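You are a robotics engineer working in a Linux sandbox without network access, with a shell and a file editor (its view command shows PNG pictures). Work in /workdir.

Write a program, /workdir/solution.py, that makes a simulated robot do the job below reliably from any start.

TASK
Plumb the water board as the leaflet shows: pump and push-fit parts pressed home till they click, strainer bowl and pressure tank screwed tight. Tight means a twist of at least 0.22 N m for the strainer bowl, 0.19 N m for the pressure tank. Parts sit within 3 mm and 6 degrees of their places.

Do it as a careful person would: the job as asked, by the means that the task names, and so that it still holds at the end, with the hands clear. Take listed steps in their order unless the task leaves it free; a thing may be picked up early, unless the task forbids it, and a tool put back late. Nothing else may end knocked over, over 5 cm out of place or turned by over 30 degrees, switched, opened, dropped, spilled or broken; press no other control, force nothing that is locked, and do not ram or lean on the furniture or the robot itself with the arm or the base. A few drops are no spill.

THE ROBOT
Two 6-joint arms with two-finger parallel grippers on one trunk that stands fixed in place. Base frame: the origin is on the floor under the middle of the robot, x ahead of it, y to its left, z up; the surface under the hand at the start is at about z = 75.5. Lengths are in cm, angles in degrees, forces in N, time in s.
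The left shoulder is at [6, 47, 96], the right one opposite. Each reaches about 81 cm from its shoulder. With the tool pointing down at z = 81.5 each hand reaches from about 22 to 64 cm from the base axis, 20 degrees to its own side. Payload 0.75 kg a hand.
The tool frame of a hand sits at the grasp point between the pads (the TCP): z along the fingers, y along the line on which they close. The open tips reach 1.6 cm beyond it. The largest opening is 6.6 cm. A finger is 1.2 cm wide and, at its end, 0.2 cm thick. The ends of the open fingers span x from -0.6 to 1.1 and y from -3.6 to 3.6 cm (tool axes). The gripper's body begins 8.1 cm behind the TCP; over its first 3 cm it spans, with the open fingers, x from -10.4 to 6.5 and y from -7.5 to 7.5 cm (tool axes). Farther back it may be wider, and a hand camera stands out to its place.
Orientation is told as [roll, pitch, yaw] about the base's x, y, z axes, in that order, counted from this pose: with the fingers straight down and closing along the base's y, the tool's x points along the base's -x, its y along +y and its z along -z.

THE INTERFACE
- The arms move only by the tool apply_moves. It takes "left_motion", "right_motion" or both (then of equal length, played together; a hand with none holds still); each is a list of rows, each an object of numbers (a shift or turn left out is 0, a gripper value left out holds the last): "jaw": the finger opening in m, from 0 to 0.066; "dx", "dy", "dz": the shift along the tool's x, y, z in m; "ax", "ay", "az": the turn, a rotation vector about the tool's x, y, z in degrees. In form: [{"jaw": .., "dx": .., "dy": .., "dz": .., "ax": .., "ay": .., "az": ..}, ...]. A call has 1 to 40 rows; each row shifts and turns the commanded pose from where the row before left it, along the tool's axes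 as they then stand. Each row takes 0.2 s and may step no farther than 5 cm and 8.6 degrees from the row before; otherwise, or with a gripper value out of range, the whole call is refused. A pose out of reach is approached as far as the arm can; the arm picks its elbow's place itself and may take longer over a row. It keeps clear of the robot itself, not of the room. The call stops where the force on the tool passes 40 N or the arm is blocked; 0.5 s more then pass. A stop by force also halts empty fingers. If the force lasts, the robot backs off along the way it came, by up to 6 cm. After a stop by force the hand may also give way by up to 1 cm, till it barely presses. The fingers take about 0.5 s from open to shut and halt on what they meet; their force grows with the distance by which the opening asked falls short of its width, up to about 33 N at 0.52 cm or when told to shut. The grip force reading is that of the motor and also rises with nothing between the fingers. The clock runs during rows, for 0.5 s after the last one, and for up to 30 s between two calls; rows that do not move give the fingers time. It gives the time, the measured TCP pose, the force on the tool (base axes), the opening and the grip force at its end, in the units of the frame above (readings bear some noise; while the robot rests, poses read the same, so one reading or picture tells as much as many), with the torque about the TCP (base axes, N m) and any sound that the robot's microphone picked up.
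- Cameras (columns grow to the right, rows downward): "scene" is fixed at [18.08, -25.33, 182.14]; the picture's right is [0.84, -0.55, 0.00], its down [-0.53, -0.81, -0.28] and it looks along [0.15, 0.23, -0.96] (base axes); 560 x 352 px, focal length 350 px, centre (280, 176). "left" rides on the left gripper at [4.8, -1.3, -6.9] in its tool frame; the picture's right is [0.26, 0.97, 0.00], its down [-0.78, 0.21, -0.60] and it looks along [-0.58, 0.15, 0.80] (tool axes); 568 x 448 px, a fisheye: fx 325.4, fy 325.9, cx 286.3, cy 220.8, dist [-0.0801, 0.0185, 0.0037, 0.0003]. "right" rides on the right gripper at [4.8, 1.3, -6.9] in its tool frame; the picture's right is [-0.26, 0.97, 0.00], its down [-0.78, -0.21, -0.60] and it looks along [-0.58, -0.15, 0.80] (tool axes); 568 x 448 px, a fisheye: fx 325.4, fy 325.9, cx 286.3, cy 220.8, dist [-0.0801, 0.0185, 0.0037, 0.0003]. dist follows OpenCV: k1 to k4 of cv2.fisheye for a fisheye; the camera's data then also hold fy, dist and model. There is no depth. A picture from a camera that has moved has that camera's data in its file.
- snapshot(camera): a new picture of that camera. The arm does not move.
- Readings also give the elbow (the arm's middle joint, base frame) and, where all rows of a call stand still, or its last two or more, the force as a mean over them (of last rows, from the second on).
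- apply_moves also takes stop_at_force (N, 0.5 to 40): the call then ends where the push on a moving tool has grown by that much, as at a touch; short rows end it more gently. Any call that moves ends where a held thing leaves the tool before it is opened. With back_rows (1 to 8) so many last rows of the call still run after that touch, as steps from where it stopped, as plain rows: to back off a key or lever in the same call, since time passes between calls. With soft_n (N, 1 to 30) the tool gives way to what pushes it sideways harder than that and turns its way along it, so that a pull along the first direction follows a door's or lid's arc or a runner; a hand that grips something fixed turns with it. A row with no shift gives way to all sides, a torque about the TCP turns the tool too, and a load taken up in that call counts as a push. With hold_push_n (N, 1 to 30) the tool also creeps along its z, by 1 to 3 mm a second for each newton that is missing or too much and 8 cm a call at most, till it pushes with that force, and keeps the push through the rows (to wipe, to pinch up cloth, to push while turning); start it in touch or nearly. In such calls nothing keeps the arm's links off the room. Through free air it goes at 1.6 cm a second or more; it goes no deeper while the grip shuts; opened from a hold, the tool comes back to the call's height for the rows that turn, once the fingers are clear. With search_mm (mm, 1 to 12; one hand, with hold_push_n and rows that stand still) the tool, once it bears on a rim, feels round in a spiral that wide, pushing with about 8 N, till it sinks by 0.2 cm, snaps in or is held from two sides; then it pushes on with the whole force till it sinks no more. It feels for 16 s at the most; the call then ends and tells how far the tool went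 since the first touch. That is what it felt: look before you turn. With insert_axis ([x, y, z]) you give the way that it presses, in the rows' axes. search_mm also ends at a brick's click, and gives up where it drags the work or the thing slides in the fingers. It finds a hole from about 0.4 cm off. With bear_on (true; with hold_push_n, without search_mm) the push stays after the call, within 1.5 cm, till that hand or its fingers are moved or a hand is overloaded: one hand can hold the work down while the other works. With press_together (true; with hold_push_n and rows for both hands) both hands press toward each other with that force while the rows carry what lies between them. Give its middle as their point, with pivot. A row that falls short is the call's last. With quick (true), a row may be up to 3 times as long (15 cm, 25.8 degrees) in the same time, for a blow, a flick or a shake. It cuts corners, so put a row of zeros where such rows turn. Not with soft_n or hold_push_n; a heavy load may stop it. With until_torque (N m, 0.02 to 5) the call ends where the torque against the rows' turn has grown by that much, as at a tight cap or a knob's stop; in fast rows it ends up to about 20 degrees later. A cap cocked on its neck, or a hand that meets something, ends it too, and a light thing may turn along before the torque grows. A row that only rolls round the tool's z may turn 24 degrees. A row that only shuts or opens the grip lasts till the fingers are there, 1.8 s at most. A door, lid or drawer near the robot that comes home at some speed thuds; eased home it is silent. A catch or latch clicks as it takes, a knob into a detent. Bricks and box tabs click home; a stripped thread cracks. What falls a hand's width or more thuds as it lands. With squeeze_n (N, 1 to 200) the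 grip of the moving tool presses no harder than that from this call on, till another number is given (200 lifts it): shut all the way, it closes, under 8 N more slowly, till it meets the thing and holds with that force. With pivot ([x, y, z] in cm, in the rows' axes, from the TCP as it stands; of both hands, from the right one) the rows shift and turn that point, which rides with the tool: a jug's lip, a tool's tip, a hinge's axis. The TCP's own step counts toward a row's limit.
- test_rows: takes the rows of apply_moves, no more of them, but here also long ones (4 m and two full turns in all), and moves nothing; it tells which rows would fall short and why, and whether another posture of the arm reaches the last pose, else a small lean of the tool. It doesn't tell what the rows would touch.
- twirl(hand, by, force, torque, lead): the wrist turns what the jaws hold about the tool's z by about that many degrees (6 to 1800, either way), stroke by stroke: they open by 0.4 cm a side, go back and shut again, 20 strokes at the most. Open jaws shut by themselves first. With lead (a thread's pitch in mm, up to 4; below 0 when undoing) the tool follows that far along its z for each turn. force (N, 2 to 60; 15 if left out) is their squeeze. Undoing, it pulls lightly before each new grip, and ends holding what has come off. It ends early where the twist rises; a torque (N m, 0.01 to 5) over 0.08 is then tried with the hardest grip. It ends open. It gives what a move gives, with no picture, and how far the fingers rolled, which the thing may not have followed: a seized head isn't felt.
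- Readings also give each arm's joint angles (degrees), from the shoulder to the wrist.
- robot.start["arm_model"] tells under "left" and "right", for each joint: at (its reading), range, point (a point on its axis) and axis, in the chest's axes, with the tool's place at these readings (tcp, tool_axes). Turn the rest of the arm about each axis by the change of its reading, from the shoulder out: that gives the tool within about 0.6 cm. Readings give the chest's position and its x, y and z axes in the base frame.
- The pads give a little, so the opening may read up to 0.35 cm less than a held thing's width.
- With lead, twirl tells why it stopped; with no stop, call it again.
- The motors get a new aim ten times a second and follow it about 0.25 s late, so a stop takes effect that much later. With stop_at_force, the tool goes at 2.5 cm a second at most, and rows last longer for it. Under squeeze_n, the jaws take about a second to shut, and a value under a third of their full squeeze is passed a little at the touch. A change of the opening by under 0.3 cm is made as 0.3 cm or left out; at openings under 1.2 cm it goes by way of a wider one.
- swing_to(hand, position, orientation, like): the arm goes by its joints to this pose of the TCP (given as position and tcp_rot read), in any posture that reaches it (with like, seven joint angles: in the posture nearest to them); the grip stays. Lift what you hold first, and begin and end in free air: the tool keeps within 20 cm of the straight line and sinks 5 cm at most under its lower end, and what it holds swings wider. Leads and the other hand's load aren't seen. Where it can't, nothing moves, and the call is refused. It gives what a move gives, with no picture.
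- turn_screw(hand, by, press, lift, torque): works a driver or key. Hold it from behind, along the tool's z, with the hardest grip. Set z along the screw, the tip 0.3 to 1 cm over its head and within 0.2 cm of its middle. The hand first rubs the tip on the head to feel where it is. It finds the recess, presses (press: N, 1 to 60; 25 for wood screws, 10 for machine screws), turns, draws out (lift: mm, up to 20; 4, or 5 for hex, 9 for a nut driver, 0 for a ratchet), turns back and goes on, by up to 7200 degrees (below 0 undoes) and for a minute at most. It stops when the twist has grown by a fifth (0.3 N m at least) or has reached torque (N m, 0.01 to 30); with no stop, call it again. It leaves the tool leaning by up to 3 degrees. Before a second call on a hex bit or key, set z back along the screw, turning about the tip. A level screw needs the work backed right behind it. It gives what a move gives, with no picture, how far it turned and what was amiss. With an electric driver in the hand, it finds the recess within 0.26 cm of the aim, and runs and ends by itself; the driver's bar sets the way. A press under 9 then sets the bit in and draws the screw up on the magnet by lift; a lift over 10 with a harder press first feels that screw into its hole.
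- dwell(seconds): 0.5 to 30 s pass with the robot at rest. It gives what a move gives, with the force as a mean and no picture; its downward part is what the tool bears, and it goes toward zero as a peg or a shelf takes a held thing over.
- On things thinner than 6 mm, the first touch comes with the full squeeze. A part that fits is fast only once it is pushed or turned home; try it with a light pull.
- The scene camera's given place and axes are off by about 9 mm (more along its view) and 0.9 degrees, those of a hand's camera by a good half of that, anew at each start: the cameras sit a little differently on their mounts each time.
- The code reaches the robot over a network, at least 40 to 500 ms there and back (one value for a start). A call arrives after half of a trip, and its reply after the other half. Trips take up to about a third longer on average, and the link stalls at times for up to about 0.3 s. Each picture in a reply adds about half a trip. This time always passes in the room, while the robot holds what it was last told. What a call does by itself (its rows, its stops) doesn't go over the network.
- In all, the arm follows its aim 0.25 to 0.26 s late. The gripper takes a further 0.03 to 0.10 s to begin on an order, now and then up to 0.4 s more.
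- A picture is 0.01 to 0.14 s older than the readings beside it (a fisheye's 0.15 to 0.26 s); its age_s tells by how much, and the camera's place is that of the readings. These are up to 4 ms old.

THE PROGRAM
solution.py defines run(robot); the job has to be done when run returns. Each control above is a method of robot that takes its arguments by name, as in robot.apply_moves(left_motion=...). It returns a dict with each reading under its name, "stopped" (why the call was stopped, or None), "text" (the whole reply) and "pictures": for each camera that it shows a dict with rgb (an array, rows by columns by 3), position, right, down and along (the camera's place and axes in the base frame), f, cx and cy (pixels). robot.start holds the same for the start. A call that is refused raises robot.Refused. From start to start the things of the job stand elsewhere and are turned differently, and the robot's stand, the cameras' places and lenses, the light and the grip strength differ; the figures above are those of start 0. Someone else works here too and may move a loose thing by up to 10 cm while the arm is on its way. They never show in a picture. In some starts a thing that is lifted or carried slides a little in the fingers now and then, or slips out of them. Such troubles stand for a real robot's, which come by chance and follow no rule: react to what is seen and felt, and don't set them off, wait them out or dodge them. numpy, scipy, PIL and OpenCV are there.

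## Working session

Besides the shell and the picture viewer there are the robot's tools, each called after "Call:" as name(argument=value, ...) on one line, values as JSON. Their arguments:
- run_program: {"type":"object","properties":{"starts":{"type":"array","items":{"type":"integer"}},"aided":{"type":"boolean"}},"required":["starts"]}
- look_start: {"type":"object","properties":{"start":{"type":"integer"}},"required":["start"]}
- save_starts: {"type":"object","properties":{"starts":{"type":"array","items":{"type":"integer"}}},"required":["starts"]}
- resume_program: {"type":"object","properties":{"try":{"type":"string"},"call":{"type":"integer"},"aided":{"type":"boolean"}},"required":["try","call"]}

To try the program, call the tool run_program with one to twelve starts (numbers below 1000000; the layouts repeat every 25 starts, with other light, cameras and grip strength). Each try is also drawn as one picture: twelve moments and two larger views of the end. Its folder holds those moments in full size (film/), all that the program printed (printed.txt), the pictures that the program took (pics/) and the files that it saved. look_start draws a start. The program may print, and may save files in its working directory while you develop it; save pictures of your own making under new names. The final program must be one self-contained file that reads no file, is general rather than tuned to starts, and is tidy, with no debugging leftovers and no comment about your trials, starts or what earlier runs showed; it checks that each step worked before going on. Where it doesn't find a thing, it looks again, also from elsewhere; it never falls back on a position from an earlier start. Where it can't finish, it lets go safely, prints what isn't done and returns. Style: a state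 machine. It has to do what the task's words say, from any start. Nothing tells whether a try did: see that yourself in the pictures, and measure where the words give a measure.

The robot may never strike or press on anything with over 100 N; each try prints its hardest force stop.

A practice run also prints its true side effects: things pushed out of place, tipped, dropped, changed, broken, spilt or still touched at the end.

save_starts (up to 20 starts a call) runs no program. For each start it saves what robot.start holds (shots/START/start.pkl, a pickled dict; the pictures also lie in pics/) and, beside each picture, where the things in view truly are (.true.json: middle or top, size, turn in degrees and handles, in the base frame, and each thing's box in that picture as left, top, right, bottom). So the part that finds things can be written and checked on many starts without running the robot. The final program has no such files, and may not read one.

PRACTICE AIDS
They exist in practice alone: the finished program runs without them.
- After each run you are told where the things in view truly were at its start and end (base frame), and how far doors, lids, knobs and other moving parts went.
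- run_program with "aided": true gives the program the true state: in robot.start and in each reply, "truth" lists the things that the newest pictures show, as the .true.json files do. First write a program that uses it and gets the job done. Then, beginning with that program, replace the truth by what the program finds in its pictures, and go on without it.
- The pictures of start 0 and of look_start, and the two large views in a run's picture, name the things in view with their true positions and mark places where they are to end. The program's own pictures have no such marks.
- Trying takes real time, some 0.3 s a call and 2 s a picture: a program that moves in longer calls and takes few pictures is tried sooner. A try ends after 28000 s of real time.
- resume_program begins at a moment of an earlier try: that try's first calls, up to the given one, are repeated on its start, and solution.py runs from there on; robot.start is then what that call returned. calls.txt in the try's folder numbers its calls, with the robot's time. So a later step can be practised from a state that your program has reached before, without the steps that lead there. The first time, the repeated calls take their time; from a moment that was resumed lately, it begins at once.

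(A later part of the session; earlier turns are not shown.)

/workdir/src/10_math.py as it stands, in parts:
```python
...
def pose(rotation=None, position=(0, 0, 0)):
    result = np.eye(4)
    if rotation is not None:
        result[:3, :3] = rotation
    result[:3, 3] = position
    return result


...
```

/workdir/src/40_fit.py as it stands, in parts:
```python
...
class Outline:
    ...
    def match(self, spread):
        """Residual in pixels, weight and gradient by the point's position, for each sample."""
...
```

View /workdir/tmp/a.png

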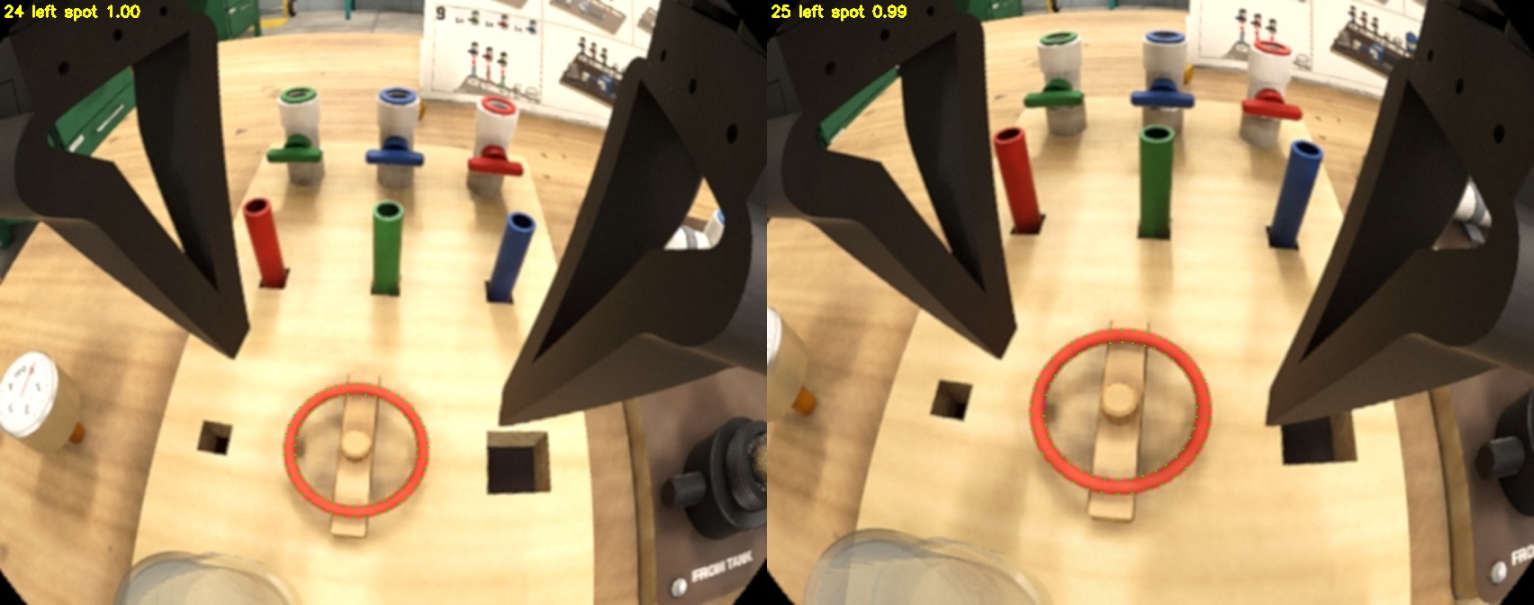

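```bash
cd /workdir && for s in 12 13 16 23; do echo "--- $s"; awk '/== pick screen/{exit} {print}' runs/034_start$s/log.txt | grep -E " (gripped|way|over|dipped|in|F[0-9]+|spot|TROUBLE) " | sed 's/ share=/ /; s/ step=/ /; s/\b0\.\([0-9]\)/.\1/g; s/ T=\[[^]]*\]//' | cut -c1-135 | head -20; done
```

```text
--- 12
1003 spot .63 n=158 [-.08 .19 .06 .11 -.04 .15] pic=1 err=[.17 .34 .15] tilt .2/0
1005 spot .58 n=145 [-.13 -.01 .04 .02 -.02 -.04] pic=2 err=[.19 .33 .11] tilt .3/0
1010 gripped miss=[-.23 .38 .11 -.06 -.02 -.05] width=4.78 wanted=4.88 lean=.00 tilt=.64 q=[30.28 15.04 133.29 -3.11 32.58 -61.50]
1012 spot .66 n=94 [-.23 -.19 -.19 .01 .13 .10] pic=3 err=[.22 .28 .19] tilt .7/0
1012 way fix 1.91 lean=.55 w=4.78
1017 spot .60 n=181 [.33 .36 .12 -.01 .10 -.05] pic=6 err=[.07 .36 .03] tilt .4/0
1020 spot .64 n=201 [.39 -.02 -.07 -.00 .03 -.01] pic=9 err=[.03 .45 .10] tilt .4/0
1026 over 0 h=1.00 xy=[-.12 -.20] tilt=[-.39 .17 .11] F=[-12.20 -16.80 -4.30] w=4.78 s=
1033 dipped h=.23 xy=[.04 .21] tilt=[.35 -.27 .46] F=[-4.40 -5.00 11.40] w=4.67 s=
1033 in h=.23 xy=[.04 .21] tilt=[.35 -.27 .46] F=[-4.40 -5.00 11.40] w=4.67 s=
1034 F13 h=.22 xy=[.02 .19] tilt=[.41 -.32 .37] F=[-3.40 -4.30 11.90] w=4.67 s=
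1035 F19 h=-.26 xy=[-.29 .08] tilt=[.01 .21 .10] F=[-4.90 -4.50 15.50] w=4.55 s=
1036 F24 h=-.27 xy=[-.27 .09] tilt=[.07 .16 .09] F=[2.00 4.50 32.60] w=4.55 s=
1037 F28 h=-.27 xy=[-.26 .09] tilt=[.07 .16 .08] F=[-9.50 -10.20 34.90] w=4.55 s=
1038 TROUBLE the pump did not click 
1040 TROUBLE the right arm stopped in row 22 (right hand): the force on the tool passed its limit at 40 N (the readings are from after 
1043 spot .66 n=84 [-.32 -10.87 .09 .78 -.04 .78] pic=10 err=[.02 .34 .13] tilt 10.0/10
1043 way fix 4.76 lean=11.46 w=4.55
1048 spot .62 n=184 [-.01 -.45 -.12 .04 .05 -.02] pic=13 err=[.04 .44 .13] tilt .4/0
1051 spot .60 n=179 [.36 .74 .11 -.05 .03 .02] pic=16 err=[.02 .43 .07] tilt .8/1
--- 13
1003 spot .69 n=165 [-.19 -.10 .26 -.03 -.04 .10] pic=1 err=[.18 -.07 .11] tilt .1/0
1005 spot .58 n=125 [.08 .05 -.02 -.01 .12 .05] pic=2 err=[.17 .04 .15] tilt .0/0
1010 gripped miss=[-.11 .03 -.17 .05 .02 -.07] width=4.83 wanted=4.88 lean=22.27 tilt=22.25 q=[46.36 27.47 113.55 -23.71 54.01 109.30]
1012 spot .55 n=67 [.21 -1.52 1.31 .16 -.14 -.11] pic=3 err=[.17 -.17 .09] tilt 1.1/1
1012 way fix 2.47 lean=22.16 w=4.83
1017 spot .62 n=138 [-.79 -.63 -1.43 -.00 -.03 .03] pic=6 err=[.26 .44 .01] tilt 1.5/2
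1020 spot .62 n=144 [.17 -.89 .08 .08 -.00 -.01] pic=9 err=[.23 .42 .07] tilt 1.1/1
1026 over 0 h=1.06 xy=[-.02 -.09] tilt=[-.24 -.03 .06] F=[-13.90 -19.00 -3.10] w=4.83 s=
1035 dipped h=.35 xy=[.30 .46] tilt=[1.13 -.62 -.35] F=[-7.30 -8.00 12.70] w=4.80 s=
1045 in h=.38 xy=[.32 .55] tilt=[1.16 -.51 -.36] F=[-5.20 -5.60 10.90] w=4.80 s=
1046 F13 h=.35 xy=[.22 .38] tilt=[.51 -.55 .35] F=[6.40 9.20 13.00] w=4.80 s=
1047 F19 h=.34 xy=[.19 .27] tilt=[.25 -.46 .49] F=[5.30 7.90 20.20] w=4.80 s=
1048 F24 h=.33 xy=[.19 .27] tilt=[.26 -.45 .62] F=[3.70 5.00 24.10] w=4.80 s=
1049 F28 h=.33 xy=[.18 .28] tilt=[.32 -.38 .56] F=[7.80 10.90 29.40] w=4.80 s=
1050 F32 h=.33 xy=[.18 .29] tilt=[.32 -.39 .56] F=[9.30 11.40 33.60] w=4.80 s=
1051 TROUBLE the pump did not click 
1053 TROUBLE the right arm stopped in row 24 (right hand): the arm was blocked; the commanded pose is now the measured one 
1055 TROUBLE the right arm stopped in row 24 (right hand): the arm was blocked; the commanded pose is now the measured one 
1057 TROUBLE the right arm stopped in row 23 (right hand): the force on the tool passed its limit at 40 N (the readings are from after 
--- 16
1003 spot .63 n=147 [.08 .18 .35 -.06 .01 .16] pic=1 err=[-.23 -.00 .17] tilt .2/0
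1005 spot .65 n=154 [-.03 -.16 .04 .03 .01 -.06] pic=2 err=[-.21 .02 .10] tilt .1/0
1011 gripped miss=[-.11 .25 .28 -.02 -.07 .02] width=4.84 wanted=4.88 lean=10.00 tilt=9.58 q=[21.05 22.27 120.19 14.09 36.30 -87.50]
1013 spot .66 n=89 [-.26 -.16 -.62 -.01 .16 .07] pic=3 err=[-.16 .04 .10] tilt .5/0
1013 way fix 2.10 lean=10.18 w=4.84
1018 spot .58 n=158 [.28 .75 .48 -.03 .16 -.06] pic=6 err=[-.08 .21 .03] tilt .6/0
1021 spot .55 n=162 [-.46 -.76 -.36 .07 -.02 -.01] pic=9 err=[-.07 .23 .11] tilt .8/0
1027 over 0 h=1.00 xy=[-.05 -.01] tilt=[.12 .18 -.06] F=[-15.10 -16.70 -4.10] w=4.84 s=
1028 dipped h=.07 xy=[.08 .21] tilt=[.10 -.31 .39] F=[.00 -.20 .50] w=4.68 s=
1028 in h=.07 xy=[.08 .21] tilt=[.10 -.31 .39] F=[.00 -.20 .50] w=4.68 s=
1029 F13 h=.01 xy=[.08 .24] tilt=[.37 -.12 .30] F=[-5.50 -5.40 12.50] w=4.68 s=
1030 F19 h=.01 xy=[.08 .24] tilt=[.41 -.16 .29] F=[4.60 6.30 18.70] w=4.68 s=
1031 F24 h=-.00 xy=[.08 .24] tilt=[.40 -.14 .19] F=[15.20 16.10 27.40] w=4.68 s=
1032 TROUBLE the pump did not click 
1034 TROUBLE the right arm stopped in row 23 (right hand): the arm was blocked; the commanded pose is now the measured one 
1037 spot .65 n=75 [-.83 10.93 .17 -.74 -.14 .63] pic=10 err=[-.12 .04 .03] tilt 13.2/14
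1037 way fix 2.85 lean=15.02 w=4.68
1042 spot .50 n=128 [.15 .59 .82 .01 .12 -.03] pic=13 err=[-.01 .14 .03] tilt 1.0/1
1046 spot .56 n=154 [.04 -.08 -.74 -.04 -.06 .00] pic=16 err=[-.06 .20 .15] tilt .5/1
1050 over 0 h=1.07 xy=[-.02 .05] tilt=[.16 .26 .15] F=[-12.60 -15.30 -2.00] w=4.68 s=
--- 23
1003 spot .67 n=195 [-.30 .15 .07 -.02 -.01 .05] pic=1 err=[.65 -.14 .05] tilt .3/0
1005 spot .63 n=186 [.16 -.02 -.02 -.00 .02 .02] pic=2 err=[.65 -.13 .07] tilt .2/0
1011 gripped miss=[.09 -.06 .00 .00 -.09 .01] width=4.81 wanted=4.88 lean=22.27 tilt=22.70 q=[30.93 32.15 104.88 -14.29 64.06 -52.80]
1013 spot .54 n=146 [.24 -.16 -.04 .06 .20 .01] pic=3 err=[.74 -.11 .06] tilt .5/0
1013 way fix 2.90 lean=22.65 w=4.81
1018 spot .60 n=239 [.21 -.17 -.09 .01 .01 -.06] pic=6 err=[.65 .41 .01] tilt .4/0
1022 spot .52 n=224 [-.04 -.06 -.01 .00 .00 -.00] pic=9 err=[.68 .38 -.00] tilt .1/0
1028 over 0 h=1.10 xy=[-.01 .00] tilt=[-.07 .02 -.04] F=[-2.40 -3.20 -.70] w=4.81 s=
1032 dipped h=.56 xy=[.14 .14] tilt=[.33 -.33 -.04] F=[-3.40 -4.70 12.30] w=4.81 s=
1039 over 1 h=.91 xy=[-.06 .04] tilt=[-.11 .01 .08] F=[4.80 5.30 -11.90] w=4.81 s=
1046 dipped h=.60 xy=[.20 .25] tilt=[.80 -.76 .04] F=[-23.20 -23.60 10.60] w=4.81 s=
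1052 over 2 h=.96 xy=[.06 -.10] tilt=[-.07 .06 -.06] F=[14.80 12.70 -13.30] w=4.81 s=
1058 dipped h=.72 xy=[.54 .32] tilt=[1.19 -1.29 .04] F=[7.90 6.00 7.80] w=4.81 s=
1063 spot .54 n=239 [-.99 .43 -.10 -.03 -.07 .01] pic=12 err=[.62 .47 -.03] tilt 2.2/2
1069 over 3 h=.98 xy=[.02 .15] tilt=[-.05 .11 .24] F=[20.20 17.90 -16.60] w=4.81 s=
1072 dipped h=1.20 xy=[.34 .43] tilt=[.97 -1.26 .04] F=[-13.20 -12.50 -3.60] w=4.81 s=
1078 over 4 h=1.13 xy=[-.16 -.09] tilt=[-.19 .03 -.25] F=[15.10 14.20 -18.90] w=4.81 s=
1080 dipped h=1.38 xy=[.31 .28] tilt=[.78 -1.13 .09] F=[-2.70 -3.00 -1.40] w=4.81 s=
1087 over 5 h=1.80 xy=[.45 .21] tilt=[.82 -.73 -.13] F=[-4.40 -3.10 -5.00] w=4.81 s=
1094 dipped h=.76 xy=[.46 .19] tilt=[.70 -.84 -.01] F=[-10.10 -8.50 1.50] w=4.81 s=
```

```bash
cd /workdir && cat > tmp/mv.sh <<'EOF'
#!/bin/bash
awk -v a=$2 -v b=$3 '$1>=a && $1<=b' /workdir/runs/$1/moves.txt | sed -E "s/\{\"?(left|right) joints allow[^]]*\]/{/; s/, 'stops so far': '[^']*'//; s/, 'stopped in row[^:]*: ('[^']*'|\"[^\"]*\")//; s/; the commanded pose is now the measured one//; s/ None \{\}//; s/the force on the tool passed its limit at/LIMIT/; s/\(the readings are from after[^)]*\)//" | cut -c1-${4:-230}
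EOF
chmod +x tmp/mv.sh; tmp/mv.sh 034_start16 1026 1036; echo; tmp/mv.sh 034_start13 1044 1057; echo; for s in 14 15 17 18 19 20 21 22; do awk '/== pick screen/{exit} {print}' runs/034_start$s/log.txt | grep -E " (dipped|F[0-9]+) " | sed 's/\b0\.\([0-9]\)/.\1/g; s/ T=\[[^]]*\]//; s/ tilt=\[[^]]*\]//' | (head -1; echo; ) | tr '\n' ' '; awk '/== pick screen/{exit} {print}' runs/034_start$s/log.txt | grep -E " (dipped|F[0-9]+) " | sed 's/\b0\.\([0-9]\)/.\1/g; s/ T=\[[^]]*\]//; s/ tilt=\[[^]]*\]//' | tail -1; done
```

```text
1026 right 1 t33.7 [43.11, -3.4, 80.35] F[-14.6, -14.9, -3.1] T[0.16, -0.19, -0.03] w4.84 g32.9
1027 right 1 t34.5 [43.14, -3.31, 80.37] F[-15.1, -16.7, -4.1] T[0.13, -0.25, -0.01] w4.84 g32.8
1028 right 3 t36.2 [43.23, -3.08, 79.43] F[0.0, -0.2, 0.5] T[-0.25, 0.15, 0.04] w4.68 g33.3
1029 right 7 t38.2 [43.23, -3.08, 79.38] F[-5.5, -5.4, 12.5] T[0.47, -0.16, 0.05] w4.68 g32.8
1030 right 4 t39.6 [43.23, -3.08, 79.37] F[4.6, 6.3, 18.7] T[0.2, -0.18, 0.08] w4.68 g32.6
1031 right 3 t40.8 [43.23, -3.08, 79.36] F[15.2, 16.1, 27.4] T[-0.09, 0.45, 0.24] w4.68 g32.6
1032 right 3 t42.3 [43.19, -3.09, 79.29] F[-7.8, -8.5, -2.5] T[0.38, -0.08, -0.07] w4.68 g32.1 stopped in row 3 (right hand): LIMIT 40 N  {}
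1033 right 2 t43.3 [43.19, -3.08, 79.29] F[-6.7, -7.8, -1.3] T[0.35, -0.11, -0.08] w4.68 g32.2
1034 right 23 t48.6 [42.57, -3.62, 80.0] F[3.9, 5.2, -2.8] T[-0.17, 0.11, -0.03] w4.68 g32.3 stopped in row 23 (right hand): the arm was blocked {}
1035 right 2 t49.6 [42.53, -3.75, 79.96] F[-5.7, -6.5, -3.8] T[0.19, -0.2, 0.0] w4.68 g31.8
1036 right 23 t54.8 [42.61, -3.63, 84.67] F[0.5, -0.1, -13.1] T[0.19, -0.15, 0.0] w4.68 g31.8

1044 right 1 t63.2 [43.43, 2.96, 80.08] F[-10.4, -13.2, 9.9] T[-0.22, -0.12, -0.24] w4.8 g32.5
1045 right 1 t64.3 [43.46, 3.05, 80.09] F[-5.2, -5.6, 10.9] T[-0.51, 0.13, -0.21] w4.8 g32.4
1046 right 6 t66.3 [43.36, 2.92, 80.06] F[6.4, 9.2, 13.0] T[0.11, -0.53, -0.08] w4.8 g32.9
1047 right 4 t67.9 [43.33, 2.83, 80.05] F[5.3, 7.9, 20.2] T[-0.36, -0.67, -0.17] w4.8 g32.6
1048 right 4 t69.6 [43.33, 2.83, 80.04] F[3.7, 5.0, 24.1] T[-0.01, -1.01, -0.24] w4.8 g32.9
1049 right 3 t71.0 [43.33, 2.83, 80.04] F[7.8, 10.9, 29.4] T[-0.19, -0.73, -0.15] w4.8 g32.3
1050 right 3 t72.5 [43.33, 2.84, 80.03] F[9.3, 11.4, 33.6] T[-0.16, -0.53, -0.11] w4.8 g32.6
1051 right 3 t73.7 [43.33, 2.82, 80.04] F[-2.1, -3.1, -0.2] T[0.35, -0.36, -0.06] w4.8 g32.8 stopped in row 2 (right hand): LIMIT 40 N  {}
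1052 right 2 t75.0 [43.33, 2.81, 80.04] F[-1.8, -2.8, -1.0] T[0.28, -0.27, -0.07] w4.8 g32.5
1053 right 24 t80.8 [42.9, 2.3, 80.77] F[1.5, 2.8, -1.2] T[0.09, -0.03, -0.06] w4.8 g32.5 stopped in row 24 (right hand): the arm was blocked {}
1054 right 2 t82.0 [42.89, 2.28, 80.71] F[1.6, 1.2, -2.3] T[0.05, 0.01, 0.02] w4.8 g32.5
1055 right 24 t88.0 [42.58, 1.74, 81.42] F[-1.6, -1.8, -1.5] T[0.17, -0.13, -0.03] w4.8 g32.2 stopped in row 24 (right hand): the arm was blocked {}
1056 right 2 t89.2 [42.57, 1.72, 81.37] F[-2.7, -2.9, -2.9] T[0.19, -0.07, -0.02] w4.8 g32.6
1057 right 23 t94.6 [42.26, 1.22, 82.03] F[-2.8, -5.4, -2.4] T[0.06, -0.03, 0.01] w4.8 g32.7 stopped in row 23 (right hand): LIMIT 40 N  {}

1034 dipped h=.14 xy=[.08 .20] F=[-5.00 -6.60 13.20] w=4.80 s=  1036 F19 h=.02 xy=[.02 .18] F=[8.50 14.30 21.20] w=4.80 s=snap
1033 dipped h=.13 xy=[.17 .18] F=[-1.20 -1.80 8.00] w=4.83 s=  1038 F32 h=-.33 xy=[.22 .05] F=[8.00 10.20 30.10] w=4.73 s=snap
1036 dipped h=.27 xy=[.09 .29] F=[-14.60 -11.40 11.80] w=4.88 s=  1041 F32 h=-.30 xy=[-.03 .08] F=[-.40 2.50 30.40] w=4.68 s=snap
1040 dipped h=.14 xy=[.03 .24] F=[.60 1.70 5.20] w=4.76 s=  1042 F19 h=-.02 xy=[.10 .25] F=[11.40 8.50 20.30] w=4.76 s=snap
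1034 dipped h=.25 xy=[.33 .03] F=[-4.10 -8.00 12.00] w=4.80 s=  1036 F19 h=.16 xy=[.33 -.04] F=[14.10 12.00 18.70] w=4.80 s=snap
1038 dipped h=.15 xy=[-.01 -.03] F=[1.90 .80 7.30] w=4.88 s=  1040 F19 h=-.02 xy=[-.05 -.07] F=[12.90 12.50 23.00] w=4.88 s=snap
1035 dipped h=.13 xy=[.36 .12] F=[1.80 -.60 10.10] w=4.76 s=  1038 F24 h=-.27 xy=[.21 -.01] F=[6.70 4.00 24.80] w=4.70 s=snap
1037 dipped h=.17 xy=[.31 .00] F=[3.40 1.80 11.70] w=4.82 s=  1042 F32 h=.08 xy=[.34 -.14] F=[-2.70 -3.00 34.60] w=4.82 s=snap
```

```bash
cd /workdir && cat > tmp/lf.sh <<'EOF'
#!/bin/bash
# full log incl. settle/creep
awk -v a=${2:-0} -v b=${3:-999999} '$1>=a && $1<=b' /workdir/runs/$1/log.txt | sed 's/ share=/ /; s/ step=/ /; s/\b0\.\([0-9]\)/.\1/g; s/ cpu=.*//' | cut -c1-${4:-200}
EOF
chmod +x tmp/lf.sh; tmp/lf.sh 034_start13 1021 1036 | grep -v anchor; echo; tmp/lf.sh 034_start23 1023 1046 | grep -v anchor
```

```text
1021 settle miss=[.19 .28 .02] tilt=.60 strain=[-.25 1.42 -.97 .58 -.30 -.40] trim=[.05 -.13 -.04 -.17 .26 .02]
1022 settle miss=[.10 .18 .02] tilt=.34 strain=[-.18 1.35 -.69 .32 -.19 -.29] trim=[.03 -.04 -.20 -.06 .29 -.03]
1023 settle miss=[.07 .19 .05] tilt=.25 strain=[-.12 1.29 -.63 .20 .27 -.17] trim=[.03 .02 -.34 -.01 .30 -.03]
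1024 settle miss=[.02 .19 .05] tilt=.23 strain=[-.08 1.28 -.60 .23 .30 -.20] trim=[.03 .08 -.47 .05 .32 -.04]
1025 settle miss=[.06 .17 .05] tilt=.26 strain=[.13 1.25 -.54 .22 .22 -.20] trim=[.03 .12 -.58 .11 .32 -.06]
1026 over 0 h=1.06 xy=[-.02 -.09] tilt=[-.24 -.03 .06] F=[-13.90 -19.00 -3.10] T=[.19 -.14 -.01] w=4.83 s=
1027 creep mark=0 miss=[-.23 -.11 -.38] F=[-.40 -.30 2.40] lag=1.45
1028 creep mark=-.15 miss=[-.25 -.12 -.52] F=[-3.40 -5.60 4.20] lag=1.45
1029 creep mark=-.30 miss=[-.26 -.17 -.66] F=[-3.50 -4.90 6.20] lag=1.45
1030 creep mark=-.45 miss=[-.25 -.21 -.81] F=[-5.70 -7.30 6.70] lag=1.45
1031 creep mark=-.60 miss=[-.27 -.26 -.96] F=[-4.90 -9.30 7.30] lag=1.45
1032 creep mark=-.75 miss=[-.29 -.38 -1.10] F=[-3.00 -5.10 8.20] lag=1.45
1033 creep mark=-.90 miss=[-.30 -.45 -1.26] F=[.00 -.40 9.60] lag=1.45
1034 creep mark=-1.05 miss=[-.31 -.46 -1.40] F=[-5.80 -6.60 10.30] lag=1.45
1035 creep mark=-1.20 miss=[-.30 -.46 -1.55] F=[-7.30 -8.00 12.70] lag=1.45
1035 dipped h=.35 xy=[.30 .46] tilt=[1.13 -.62 -.35] F=[-7.30 -8.00 12.70] T=[-.51 .02 -.21] w=4.80 s=
1035 == press pump t=53.30
1036 creep mark=0 miss=[-.18 -.15 -.23] F=[-6.30 -8.30 .20] lag=1.49

1023 settle miss=[-.01 .19 -.06] tilt=.16 strain=[.24 1.37 -.20 .14 .01 .16] trim=[-.12 -.23 .03 .01 .05 -.00]
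1024 settle miss=[.14 .28 .02] tilt=.48 strain=[.20 1.31 -.57 .14 -.02 -.20] trim=[-.09 -.16 -.09 .04 -.07 -.01]
1025 settle miss=[-.07 .04 -.04] tilt=.31 strain=[.17 1.30 -.59 .07 .09 -.10] trim=[-.08 -.09 -.21 .04 .08 -.01]
1026 settle miss=[.02 .07 -.03] tilt=.08 strain=[.15 1.27 -.50 .08 .33 .19] trim=[-.07 -.04 -.30 .04 .11 -.00]
1027 settle miss=[.13 .10 .01] tilt=.48 strain=[.12 1.12 -.18 .14 -.21 .06] trim=[-.07 -.05 -.24 .07 -.08 -.05]
1028 over 0 h=1.10 xy=[-.01 .00] tilt=[-.07 .02 -.04] F=[-2.40 -3.20 -.70] T=[-.20 .33 .05] w=4.81 s=
1029 creep mark=0 miss=[-.11 -.12 -.57] F=[.80 -.70 6.40] lag=1.46
1030 creep mark=-.15 miss=[-.11 -.13 -.72] F=[-10.60 -9.20 6.00] lag=1.46
1031 creep mark=-.30 miss=[-.13 -.13 -.86] F=[-8.10 -8.00 9.00] lag=1.46
1032 creep mark=-.45 miss=[-.14 -.14 -1.01] F=[-3.40 -4.70 12.30] lag=1.46
1032 dipped h=.56 xy=[.14 .14] tilt=[.33 -.33 -.04] F=[-3.40 -4.70 12.30] T=[-.38 .22 -.03] w=4.81 s=
1034 settle miss=[.13 .21 .62] tilt=.55 strain=[-.09 -1.64 -.13 -.04 .73 -.03] trim=[-.07 -.05 -.23 .09 -.10 -.08]
1035 settle miss=[.14 .23 .57] tilt=.56 strain=[.16 -1.45 -.45 .11 .26 -.11] trim=[-.06 -.18 -.29 .10 -.10 -.06]
1036 settle miss=[.14 .17 .49] tilt=.47 strain=[.13 -1.41 -.43 .12 .29 .21] trim=[-.06 -.29 -.35 .12 -.08 -.04]
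1037 settle miss=[.10 .05 .34] tilt=.34 strain=[.08 -1.38 -.28 .13 .23 .21] trim=[-.06 -.39 -.34 .14 -.08 -.02]
1038 settle miss=[.09 .05 .27] tilt=.33 strain=[-.15 -1.34 -.24 .11 .15 .08] trim=[-.06 -.47 -.34 .15 -.08 -.06]
1039 over 1 h=.91 xy=[-.06 .04] tilt=[-.11 .01 .08] F=[4.80 5.30 -11.90] T=[-.26 .23 .06] w=4.81 s=
1040 creep mark=0 miss=[-.21 -.09 -.57] F=[12.40 9.80 -9.40] lag=1.46
1041 creep mark=-.15 miss=[-.21 -.16 -.76] F=[-19.30 -17.60 1.50] lag=1.46
1042 creep mark=-.30 miss=[-.21 -.17 -.90] F=[-11.50 -11.40 3.30] lag=1.46
1043 creep mark=-.45 miss=[-.23 -.17 -1.06] F=[-18.90 -18.60 2.40] lag=1.46
1044 creep mark=-.60 miss=[-.22 -.17 -1.22] F=[-10.80 -11.60 5.00] lag=1.46
1045 creep mark=-.75 miss=[-.24 -.18 -1.37] F=[-14.50 -14.70 8.00] lag=1.46
1046 creep mark=-.90 miss=[-.26 -.19 -1.50] F=[-23.20 -23.60 10.60] lag=1.46
1046 dipped h=.60 xy=[.20 .25] tilt=[.80 -.76 .04] F=[-23.20 -23.60 10.60] T=[.01 .08 .07] w=4.81 s=
```

```bash
cd /workdir && cat > tmp/st.py <<'EOF'
import sys,glob,re,collections,numpy as np
run=sys.argv[1]
D=collections.defaultdict(list); C=collections.defaultdict(list); TT=collections.defaultdict(float)
for d in sorted(glob.glob(f'runs/{run}_start*'),key=lambda d:int(d.split('start')[1])):
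    s=d.split('start')[1]; st=None; dips=0; t0=None
    for l in open(d+'/log.txt'):
        m=re.match(r' *(\d+) == (\w+) (.*?) t=([\d.]+)',l)
        if m:
            if st and st[1]=='enter': D[st[0].split()[-1]].append(f"{dips}{'' if m[2]!='recover' else '!'}")
            if st: TT[st[1]]+=float(m[4])-t0
            st=(m[3],m[2]); dips=0; t0=float(m[4]); got=False
        if ' dipped ' in l: dips+=1
        m=re.match(r' *\d+ (F\d+|in|dipped) h=(\S+).*s=.*snap',l)
        if m and not got: C[st[0].split()[-1]].append(f'{m[1]}/{float(m[2]):.1f}'); got=True
for k in D: print(k,'dips',' '.join(D[k]),'\n   click',' '.join(C[k]))
print({k:round(v/12) for k,v in TT.items()})
EOF
python3 tmp/st.py 034
```

```text
pump dips 1 4! 1 1 1 1 1 1 1 1 1 1 1 6! 
   click F19/0.0 F32/-0.3 F19/0.1 F32/-0.3 F19/-0.0 F19/0.2 F19/-0.0 F24/-0.3 F32/0.1
screen dips 1 5 1 1 1 1 1 1 1 1 1 9! 1 
   click 
ring dips 1 1 1 1 1 
   click 
bowl dips 1 1 1 3! 4! 1 1 2! 1 3 1 1 0! 7 1 1 
   click 
link dips 0! 0! 1 1 1 1 1 1 1 1 3 1 1 1 1 1 2 2 1 1 1 3 1 1 1 1 1 
   click F19/0.2 F24/0.1 F13/0.2 F24/0.2 F19/0.1 F24/0.1 F13/0.2 F13/0.1 F19/0.1 F13/0.3 F13/0.1 F24/0.1 F19/-0.2 F24/-0.1 F19/0.2 F19/-0.0 F13/0.2 F24/0.1
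tank dips 5! 9! 9! 2 9! 2! 1 3 9! 2! 1 4 7 9! 1 9! 9! 4 1! 1! 
   click 
stop dips 2 1 1 2 1 1 1 2 1 2 
   click F13/0.0 F13/0.2 F13/0.2 F13/0.1 F13/0.1 F19/0.1 F13/0.0 F19/0.2
gauge dips 1 2 1 1 1 1 1 1 1 
   click F19/0.0 F13/0.1 F13/0.1 F13/0.1 F19/0.1 F19/-0.0 F13/0.1 F13/0.1 F13/0.5
riser dips 1 1 2 1 2 1 1 2 2 1 2 2 2 6 1 1 1 3! 9 2 1 1 2 1 2 2 1 1 1 1 4 2 2 2 2 1 
   click F24/0.2 F19/0.2 F13/0.1 F19/0.2 F24/0.1 F13/0.3 F13/0.1 F24/0.1 F24/0.1 F19/0.1 F13/0.1 F19/0.4 F24/0.1 F13/0.1 F24/-0.2 F13/0.2 F13/0.1 F24/0.1 F24/0.1 F24/0.2 F19/0.2 F13/0.2 F19/0.1 F19/0.1 F19/0.1 F19/0.2 F24/0.3 F13/0.2 F24/0.1 F19/0.1 F19/0.2 F24/0.2 F19/0.2
valve dips 1 1 1 1 1 1 1 1 1 1 1 1 2 1 2 1 1 1 1 1 2 1 2 1 1 1 1 1 1 1 1 1 1 
   click F13/0.1 F19/0.1 F19/0.1 F24/0.2 F24/0.2 F13/0.2 F13/0.1 F13/0.1 F13/0.1 F13/0.3 F24/0.1 F13/0.2 F19/0.1 F13/0.1 F13/0.1 F13/0.1 F13/0.1 F19/0.2 F19/0.1 F13/0.2 F28/0.2 F13/0.2 F13/0.1 F19/0.1 F19/0.2 F13/0.2 F19/0.2 F13/0.2 F13/0.2 F13/0.2 F13/0.3 F19/0.2
{'choose': 0, 'pick': 290, 'lift': 88, 'inspect': 0, 'align': 134, 'enter': 414, 'press': 146, 'recover': 23, 'settle_in': 7, 'done': 0, 'locate': 94, 'screw': 212, 'hand_over': 54, 'survey': 29, 'set_down': 19, 'regrip': 2}
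```

```bash
cd /workdir && cat > tmp/sh.sh <<'EOF'
#!/bin/bash
# short log: tmp/sh.sh RUN from to [regex]
awk -v a=${2:-0} -v b=${3:-999999} '$1>=a && $1<=b' /workdir/runs/$1/log.txt | grep -E "^ *[0-9]+ (${4:-gripped|way|over|dipped|in|F[0-9]+|TROUBLE|swing|started|pulled|turned|the|laid|rests|located}) " | sed -E 's/ share=/ /; s/ step=/ /; s/\b0\.([0-9])/.\1/g; s/ s=$//; s/([0-9]\.[0-9])0\b/\1/g; s/ tilt=\[([^ ]*) ([^ ]*) [^]]*\]/ t[\1 \2]/; s/T=\[[^ ]* [^ ]* ([^]]*)\]/Tz=\1/; s/the force on the tool passed its limit.*/LIMIT/; s/; the commanded pose.*//' | cut -c1-150
EOF
chmod +x tmp/sh.sh; tmp/sh.sh 034_start15 1150 1310
```

```text
1150 started h=.46 xy=[.18 -.16] t[.34 -.26] F=[4.5 -6.4 10.8] Tz=.05 w=4.52
1151 pulled h=1.65 xy=[.37 -.18] t[.36 -.57] F=[-.90 -.20 -7.8] Tz=-.04 w=4.52
1157 over 2 h=1.25 xy=[.02 -.08] t[.18 .14] F=[-10.1 9.9 .80] Tz=-.06 w=4.52
1159 dipped h=.40 xy=[.18 -.31] t[-.13 -.36] F=[2.6 -4.7 11.1] Tz=.05 w=4.52
1166 over 3 h=1.27 xy=[.04 .08] t[.04 .30] F=[-10.0 10.2 -.10] Tz=-.04 w=4.52
1167 TROUBLE the left arm stopped in row 3 (left hand): LIMIT
1170 way fix 4.19 lean=13.5 w=4.49
1185 over 0 h=1.4 xy=[.06 -.07] t[-.21 -.03] F=[1.0 -1.4 3.3] Tz=.03 w=4.49
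1186 dipped h=1.07 xy=[.07 -.13] t[-.37 -.17] F=[-.20 -.40 14.7] Tz=.10 w=4.49
1186 swing [np.int64(-265), np.int64(55)] 
1187 started h=1.06 xy=[-.05 -.09] t[-.35 .13] F=[3.0 -4.8 11.7] Tz=.02 w=4.49
1188 pulled h=2.44 xy=[.01 -.05] t[-.20 -.33] F=[-.60 .30 -8.2] Tz=.00 w=4.49
1194 over 1 h=1.29 xy=[.10 -.27] t[-.14 -.20] F=[2.5 -3.7 3.0] Tz=.08 w=4.49
1195 dipped h=1.01 xy=[.21 -.41] t[-.46 -.58] F=[.20 -2.1 14.4] Tz=.13 w=4.49
1195 swing [np.int64(-265), np.int64(55)] 
1196 started h=.99 xy=[-.04 .00] t[-.16 .01] F=[4.8 -4.3 12.3] Tz=-.02 w=4.56
1197 pulled h=2.28 xy=[-.03 -.02] t[.01 -.35] F=[-.40 -.50 -7.5] Tz=.00 w=4.56
1204 over 2 h=1.36 xy=[.07 .27] t[.10 .02] F=[-8.1 11.6 .70] Tz=.00 w=4.56
1205 dipped h=.92 xy=[.20 .24] t[.03 -.35] F=[1.7 -3.0 13.3] Tz=.08 w=4.56
1205 swing [np.int64(-265), np.int64(55)] 
1206 started h=.97 xy=[-.24 -.24] t[-.32 -.03] F=[.20 -4.2 14.9] Tz=.12 w=4.56
1207 pulled h=2.25 xy=[-.17 -.24] t[-.11 -.45] F=[.00 -1.9 -8.6] Tz=-.03 w=4.56
1213 over 3 h=1.37 xy=[-.29 -.13] t[.18 .03] F=[-9.8 10.3 .70] Tz=-.16 w=4.56
1214 dipped h=.93 xy=[-.07 -.29] t[-.24 -.44] F=[2.2 -3.2 15.9] Tz=.01 w=4.56
1214 swing [np.int64(-265), np.int64(50)] 
1215 TROUBLE the left arm stopped in row 4 (left hand): LIMIT
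1218 way fix 4.26 lean=13.73 w=4.49
1231 over 0 h=1.3 xy=[.03 .07] t[.11 .11] F=[-9.8 11.2 .50] Tz=-.11 w=4.49
1232 dipped h=.96 xy=[.00 -.07] t[-.03 -.04] F=[2.4 -4.0 18.3] Tz=.10 w=4.52
1232 swing [np.int64(-290), np.int64(25)] 
1233 started h=.87 xy=[.04 -.03] t[-.21 .08] F=[6.1 -6.8 11.6] Tz=.06 w=4.52
1234 pulled h=.99 xy=[-.06 .01] t[-.51 .49] F=[7.5 -5.1 -32.0] Tz=.04 w=4.52
1235 turned 171 h=.81 xy=[-.03 -.06] t[.16 .16] F=[-11.6 8.2 1.6] Tz=.12 w=4.52
1242 turned 486 h=.22 xy=[-.07 -.02] t[-.11 .11] F=[-9.2 7.3 -.50] Tz=.18 w=5.07
1248 the left arm stopped in row 40 (left hand): the torque grew by the amount asked
1248 turned 783 h=.22 xy=[-.00 -.01] t[.63 -.03] F=[8.1 -4.3 3.6] Tz=-.23 w=4.9
1253 the left arm stopped in row 3 (left hand): the torque grew by the amount asked
1253 turned 787 h=.39 xy=[-.05 -.04] t[-.09 .26] F=[8.4 -5.6 5.6] Tz=-.48 w=4.56
1273 gripped miss=[-.09 -.36 .06 .14 -.07 .23] width=1.05 wanted=1.16 lean=70.72 tilt=22.29 q=[28.19 63.32 44.48 2.0 50.08 -45.6]
1275 way pass 14.77 lean=71.77 w=1.05
1293 gripped miss=[.75 -.20 -.17 .03 -.03 -.10] width=1.05 wanted=1.16 lean=27.99 tilt=48.81 q=[41.91 19.49 79.01 45.9 57.21 9.2]
1297 way fix 2.47 lean=26.77 w=1.05
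1310 over 0 h=1.96 xy=[-.04 .05] t[.35 .31] F=[-4.3 3.4 2.8] Tz=.07 w=1.05
```

```bash
cd /workdir && cat > tmp/pt.py <<'EOF'
import sys,glob,re,subprocess
# print the short log of one part: pt.py RUN starts part [maxlines] [regex]
run,starts,part=sys.argv[1],eval(sys.argv[2]),sys.argv[3]; mx=int(sys.argv[4]) if len(sys.argv)>4 else 999
rx=sys.argv[5] if len(sys.argv)>5 else r'gripped|way|over|dipped|in|F\d+|TROUBLE|swing|started|pulled|turned|laid|rests|located|the'
for s in starts:
    print('---',s); on=False; n=0
    for l in open(f'runs/{run}_start{s}/log.txt'):
        m=re.match(r' *(\d+) == (\w+) (.*?) t=',l)
        if m: on=m[3]==part; continue
        if on and re.match(rf' *\d+ ({rx}) ',l):
            l=l.rstrip()
            l=re.sub(r' tilt=\[(\S+) (\S+) \S+\]',lambda m:f' t{float(m[1]):.1f},{float(m[2]):.1f}',l)
            l=re.sub(r' F=\[(\S+) (\S+) (\S+)\]',lambda m:' F'+','.join(f'{float(x):.0f}' for x in m.groups()),l)
            l=re.sub(r'T=\[\S+ \S+ (\S+)\]',r'Tz\1',l); l=re.sub(r'\b0\.(\d)',r'.\1',l); l=re.sub(r' s=$','',l)
            l=re.sub(r'np.int64|xy=|share=|step=|the \w+ arm stopped |\(\w+ hand\)|; the commanded.*| \(the readings.*|the force on the tool passed its |miss=\[[^]]*\]','',l)
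            l=re.sub(r'q=\[([^]]*)\]',lambda m:'q='+','.join(f'{float(x):.0f}' for x in m[1].split()),l)
            print(l.strip()[:170]); n+=1
            if n>=mx: break
EOF
python3 tmp/pt.py 034 '[12,14,22]' tank 30
```

```text
--- 12
1464 gripped  width=5.45 wanted=5.58 lean=30.00 tilt=61.47 q=2,59,66,59,80,32
1466 way fix 5.63 lean=31.01 w=5.45
1476 over 0 h=1.49 [-.01 -.01] t-.4,.4 F-18,-10,-1 Tz-.17 w=5.45
1479 dipped h=1.16 [.32 .20] t0.5,-.2 F-1,-2,12 Tz-.12 w=5.45
1486 over 1 h=1.25 [.01 .02] t-.2,.0 F13,8,-5 Tz0.01 w=5.45
1490 dipped h=1.16 [.20 .25] t1.1,-1.0 F-16,-11,8 Tz-.20 w=5.45
1496 over 2 h=1.37 [.05 -.09] t0.0,.1 F-17,-9,-2 Tz-.04 w=5.45
1499 dipped h=1.14 [.29 .10] t0.7,-.4 F2,-1,12 Tz0.12 w=5.45
1507 over 3 h=1.41 [.06 .08] t-.0,-.1 F9,5,-6 Tz0.09 w=5.45
1511 dipped h=1.19 [.41 .28] t0.7,-.9 F-16,-10,7 Tz-.07 w=5.45
1518 over 4 h=1.30 [-.27 -.12] t-.2,.1 F0,-1,1 Tz-.07 w=5.45
1520 dipped h=.70 [-.12 .11] t0.5,.1 F8,2,13 Tz0.24 w=5.45
1520 swing [(-160), (35)]
1521 TROUBLE the right arm fell short
1525 TROUBLE in row 7 : limit at 40 N
1529 TROUBLE in row 8 : limit at 40 N
1533 TROUBLE in row 10 : limit at 40 N
--- 14
1278 gripped  width=5.46 wanted=5.58 lean=103.23 tilt=28.01 q=12,63,44,8,42,102
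1280 way lay 22.84 lean=104.48 w=5.46
1285 laid  F1,5,15
1297 gripped  width=5.50 wanted=5.58 lean=40.00 tilt=50.91 q=22,36,120,74,53,14
1299 way fix 7.61 lean=39.37 w=5.50
1314 over 0 h=1.25 [.10 -.12] t-.2,.0 F-7,-4,1 Tz0.22 w=5.50
1319 dipped h=.71 [.19 .24] t0.9,-.2 F-0,-3,11 Tz0.28 w=5.50
1321 over 1 h=1.23 [.13 -.27] t0.0,.2 F21,12,-4 Tz0.18 w=5.50
1326 dipped h=1.15 [.47 .20] t1.2,-1.0 F2,-1,12 Tz0.26 w=5.50
1332 over 2 h=1.28 [.06 .20] t0.1,.0 F-18,-11,-1 Tz-.19 w=5.50
1338 dipped h=1.07 [.40 .70] t1.1,-.8 F-2,-1,12 Tz0.23 w=5.50
1347 over 3 h=1.22 [-.26 -.14] t0.0,.1 F16,8,-6 Tz0.29 w=5.50
1357 dipped h=.60 [.12 .15] t1.2,-.0 F-4,-7,13 Tz0.15 w=5.50
1362 over 4 h=1.39 [.29 -.02] t-.1,.7 F-11,-4,-3 Tz-.25 w=5.46
1369 dipped h=1.08 [.72 .42] t1.6,-1.0 F6,3,8 Tz-.02 w=5.46
1376 over 5 h=1.40 [-.18 .28] t0.1,-.3 F18,8,-6 Tz0.27 w=5.46
1383 dipped h=1.08 [.20 .58] t1.0,-1.0 F4,0,10 Tz0.32 w=5.46
1387 over 6 h=1.58 [.00 -.30] t-.0,-.4 F20,10,-7 Tz0.27 w=5.46
1394 dipped h=1.04 [.41 .07] t1.4,-1.2 F4,-0,8 Tz0.31 w=5.46
1401 over 7 h=1.39 [.26 .22] t0.1,-.1 F-8,-4,0 Tz-.27 w=5.46
1410 dipped h=.82 [.27 .82] t1.7,-.2 F-3,-2,13 Tz0.25 w=5.46
1417 over 8 h=1.37 [-.38 .10] t0.2,.1 F2,2,-8 Tz-.07 w=5.46
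1424 dipped h=.99 [.00 .30] t0.8,-.8 F-10,-6,10 Tz0.00 w=5.46
1424 TROUBLE the tank does not go in
1427 way fix 16.25 lean=53.94 w=5.46
1442 over 0 h=1.22 [-.04 -.09] t-.1,-.1 F11,5,-7 Tz-.17 w=5.46
1453 dipped h=.56 [.13 .24] t1.0,-.2 F-26,-16,11 Tz-.21 w=5.46
1458 over 1 h=1.38 [-.03 .04] t0.0,-.4 F6,2,2 Tz0.27 w=5.46
1468 dipped h=.56 [.12 .26] t1.1,-.0 F-1,-5,13 Tz0.34 w=5.46
1470 TROUBLE in row 3 : limit at 40 N
--- 22
1308 gripped  width=.81 wanted=.84 lean=88.10 tilt=21.53 q=10,54,62,-2,45,-71
1310 way lay 22.95 lean=88.22 w=.81
1315 laid  F3,3,12
1326 gripped  width=5.46 wanted=5.58 lean=40.00 tilt=50.16 q=30,41,107,-20,82,-15
1328 way fix 8.23 lean=39.01 w=5.46
1343 over 0 h=1.47 [-.03 .15] t0.2,-.1 F5,1,1 Tz0.10 w=5.46
1347 dipped h=.71 [.18 .05] t0.3,-.5 F7,1,12 Tz0.30 w=5.46
1347 swing [(-95), (30)]
1348 TROUBLE the right arm fell short
1352 TROUBLE in row 22 : limit at 51 N
1356 TROUBLE in row 21 : limit at 49 N
```

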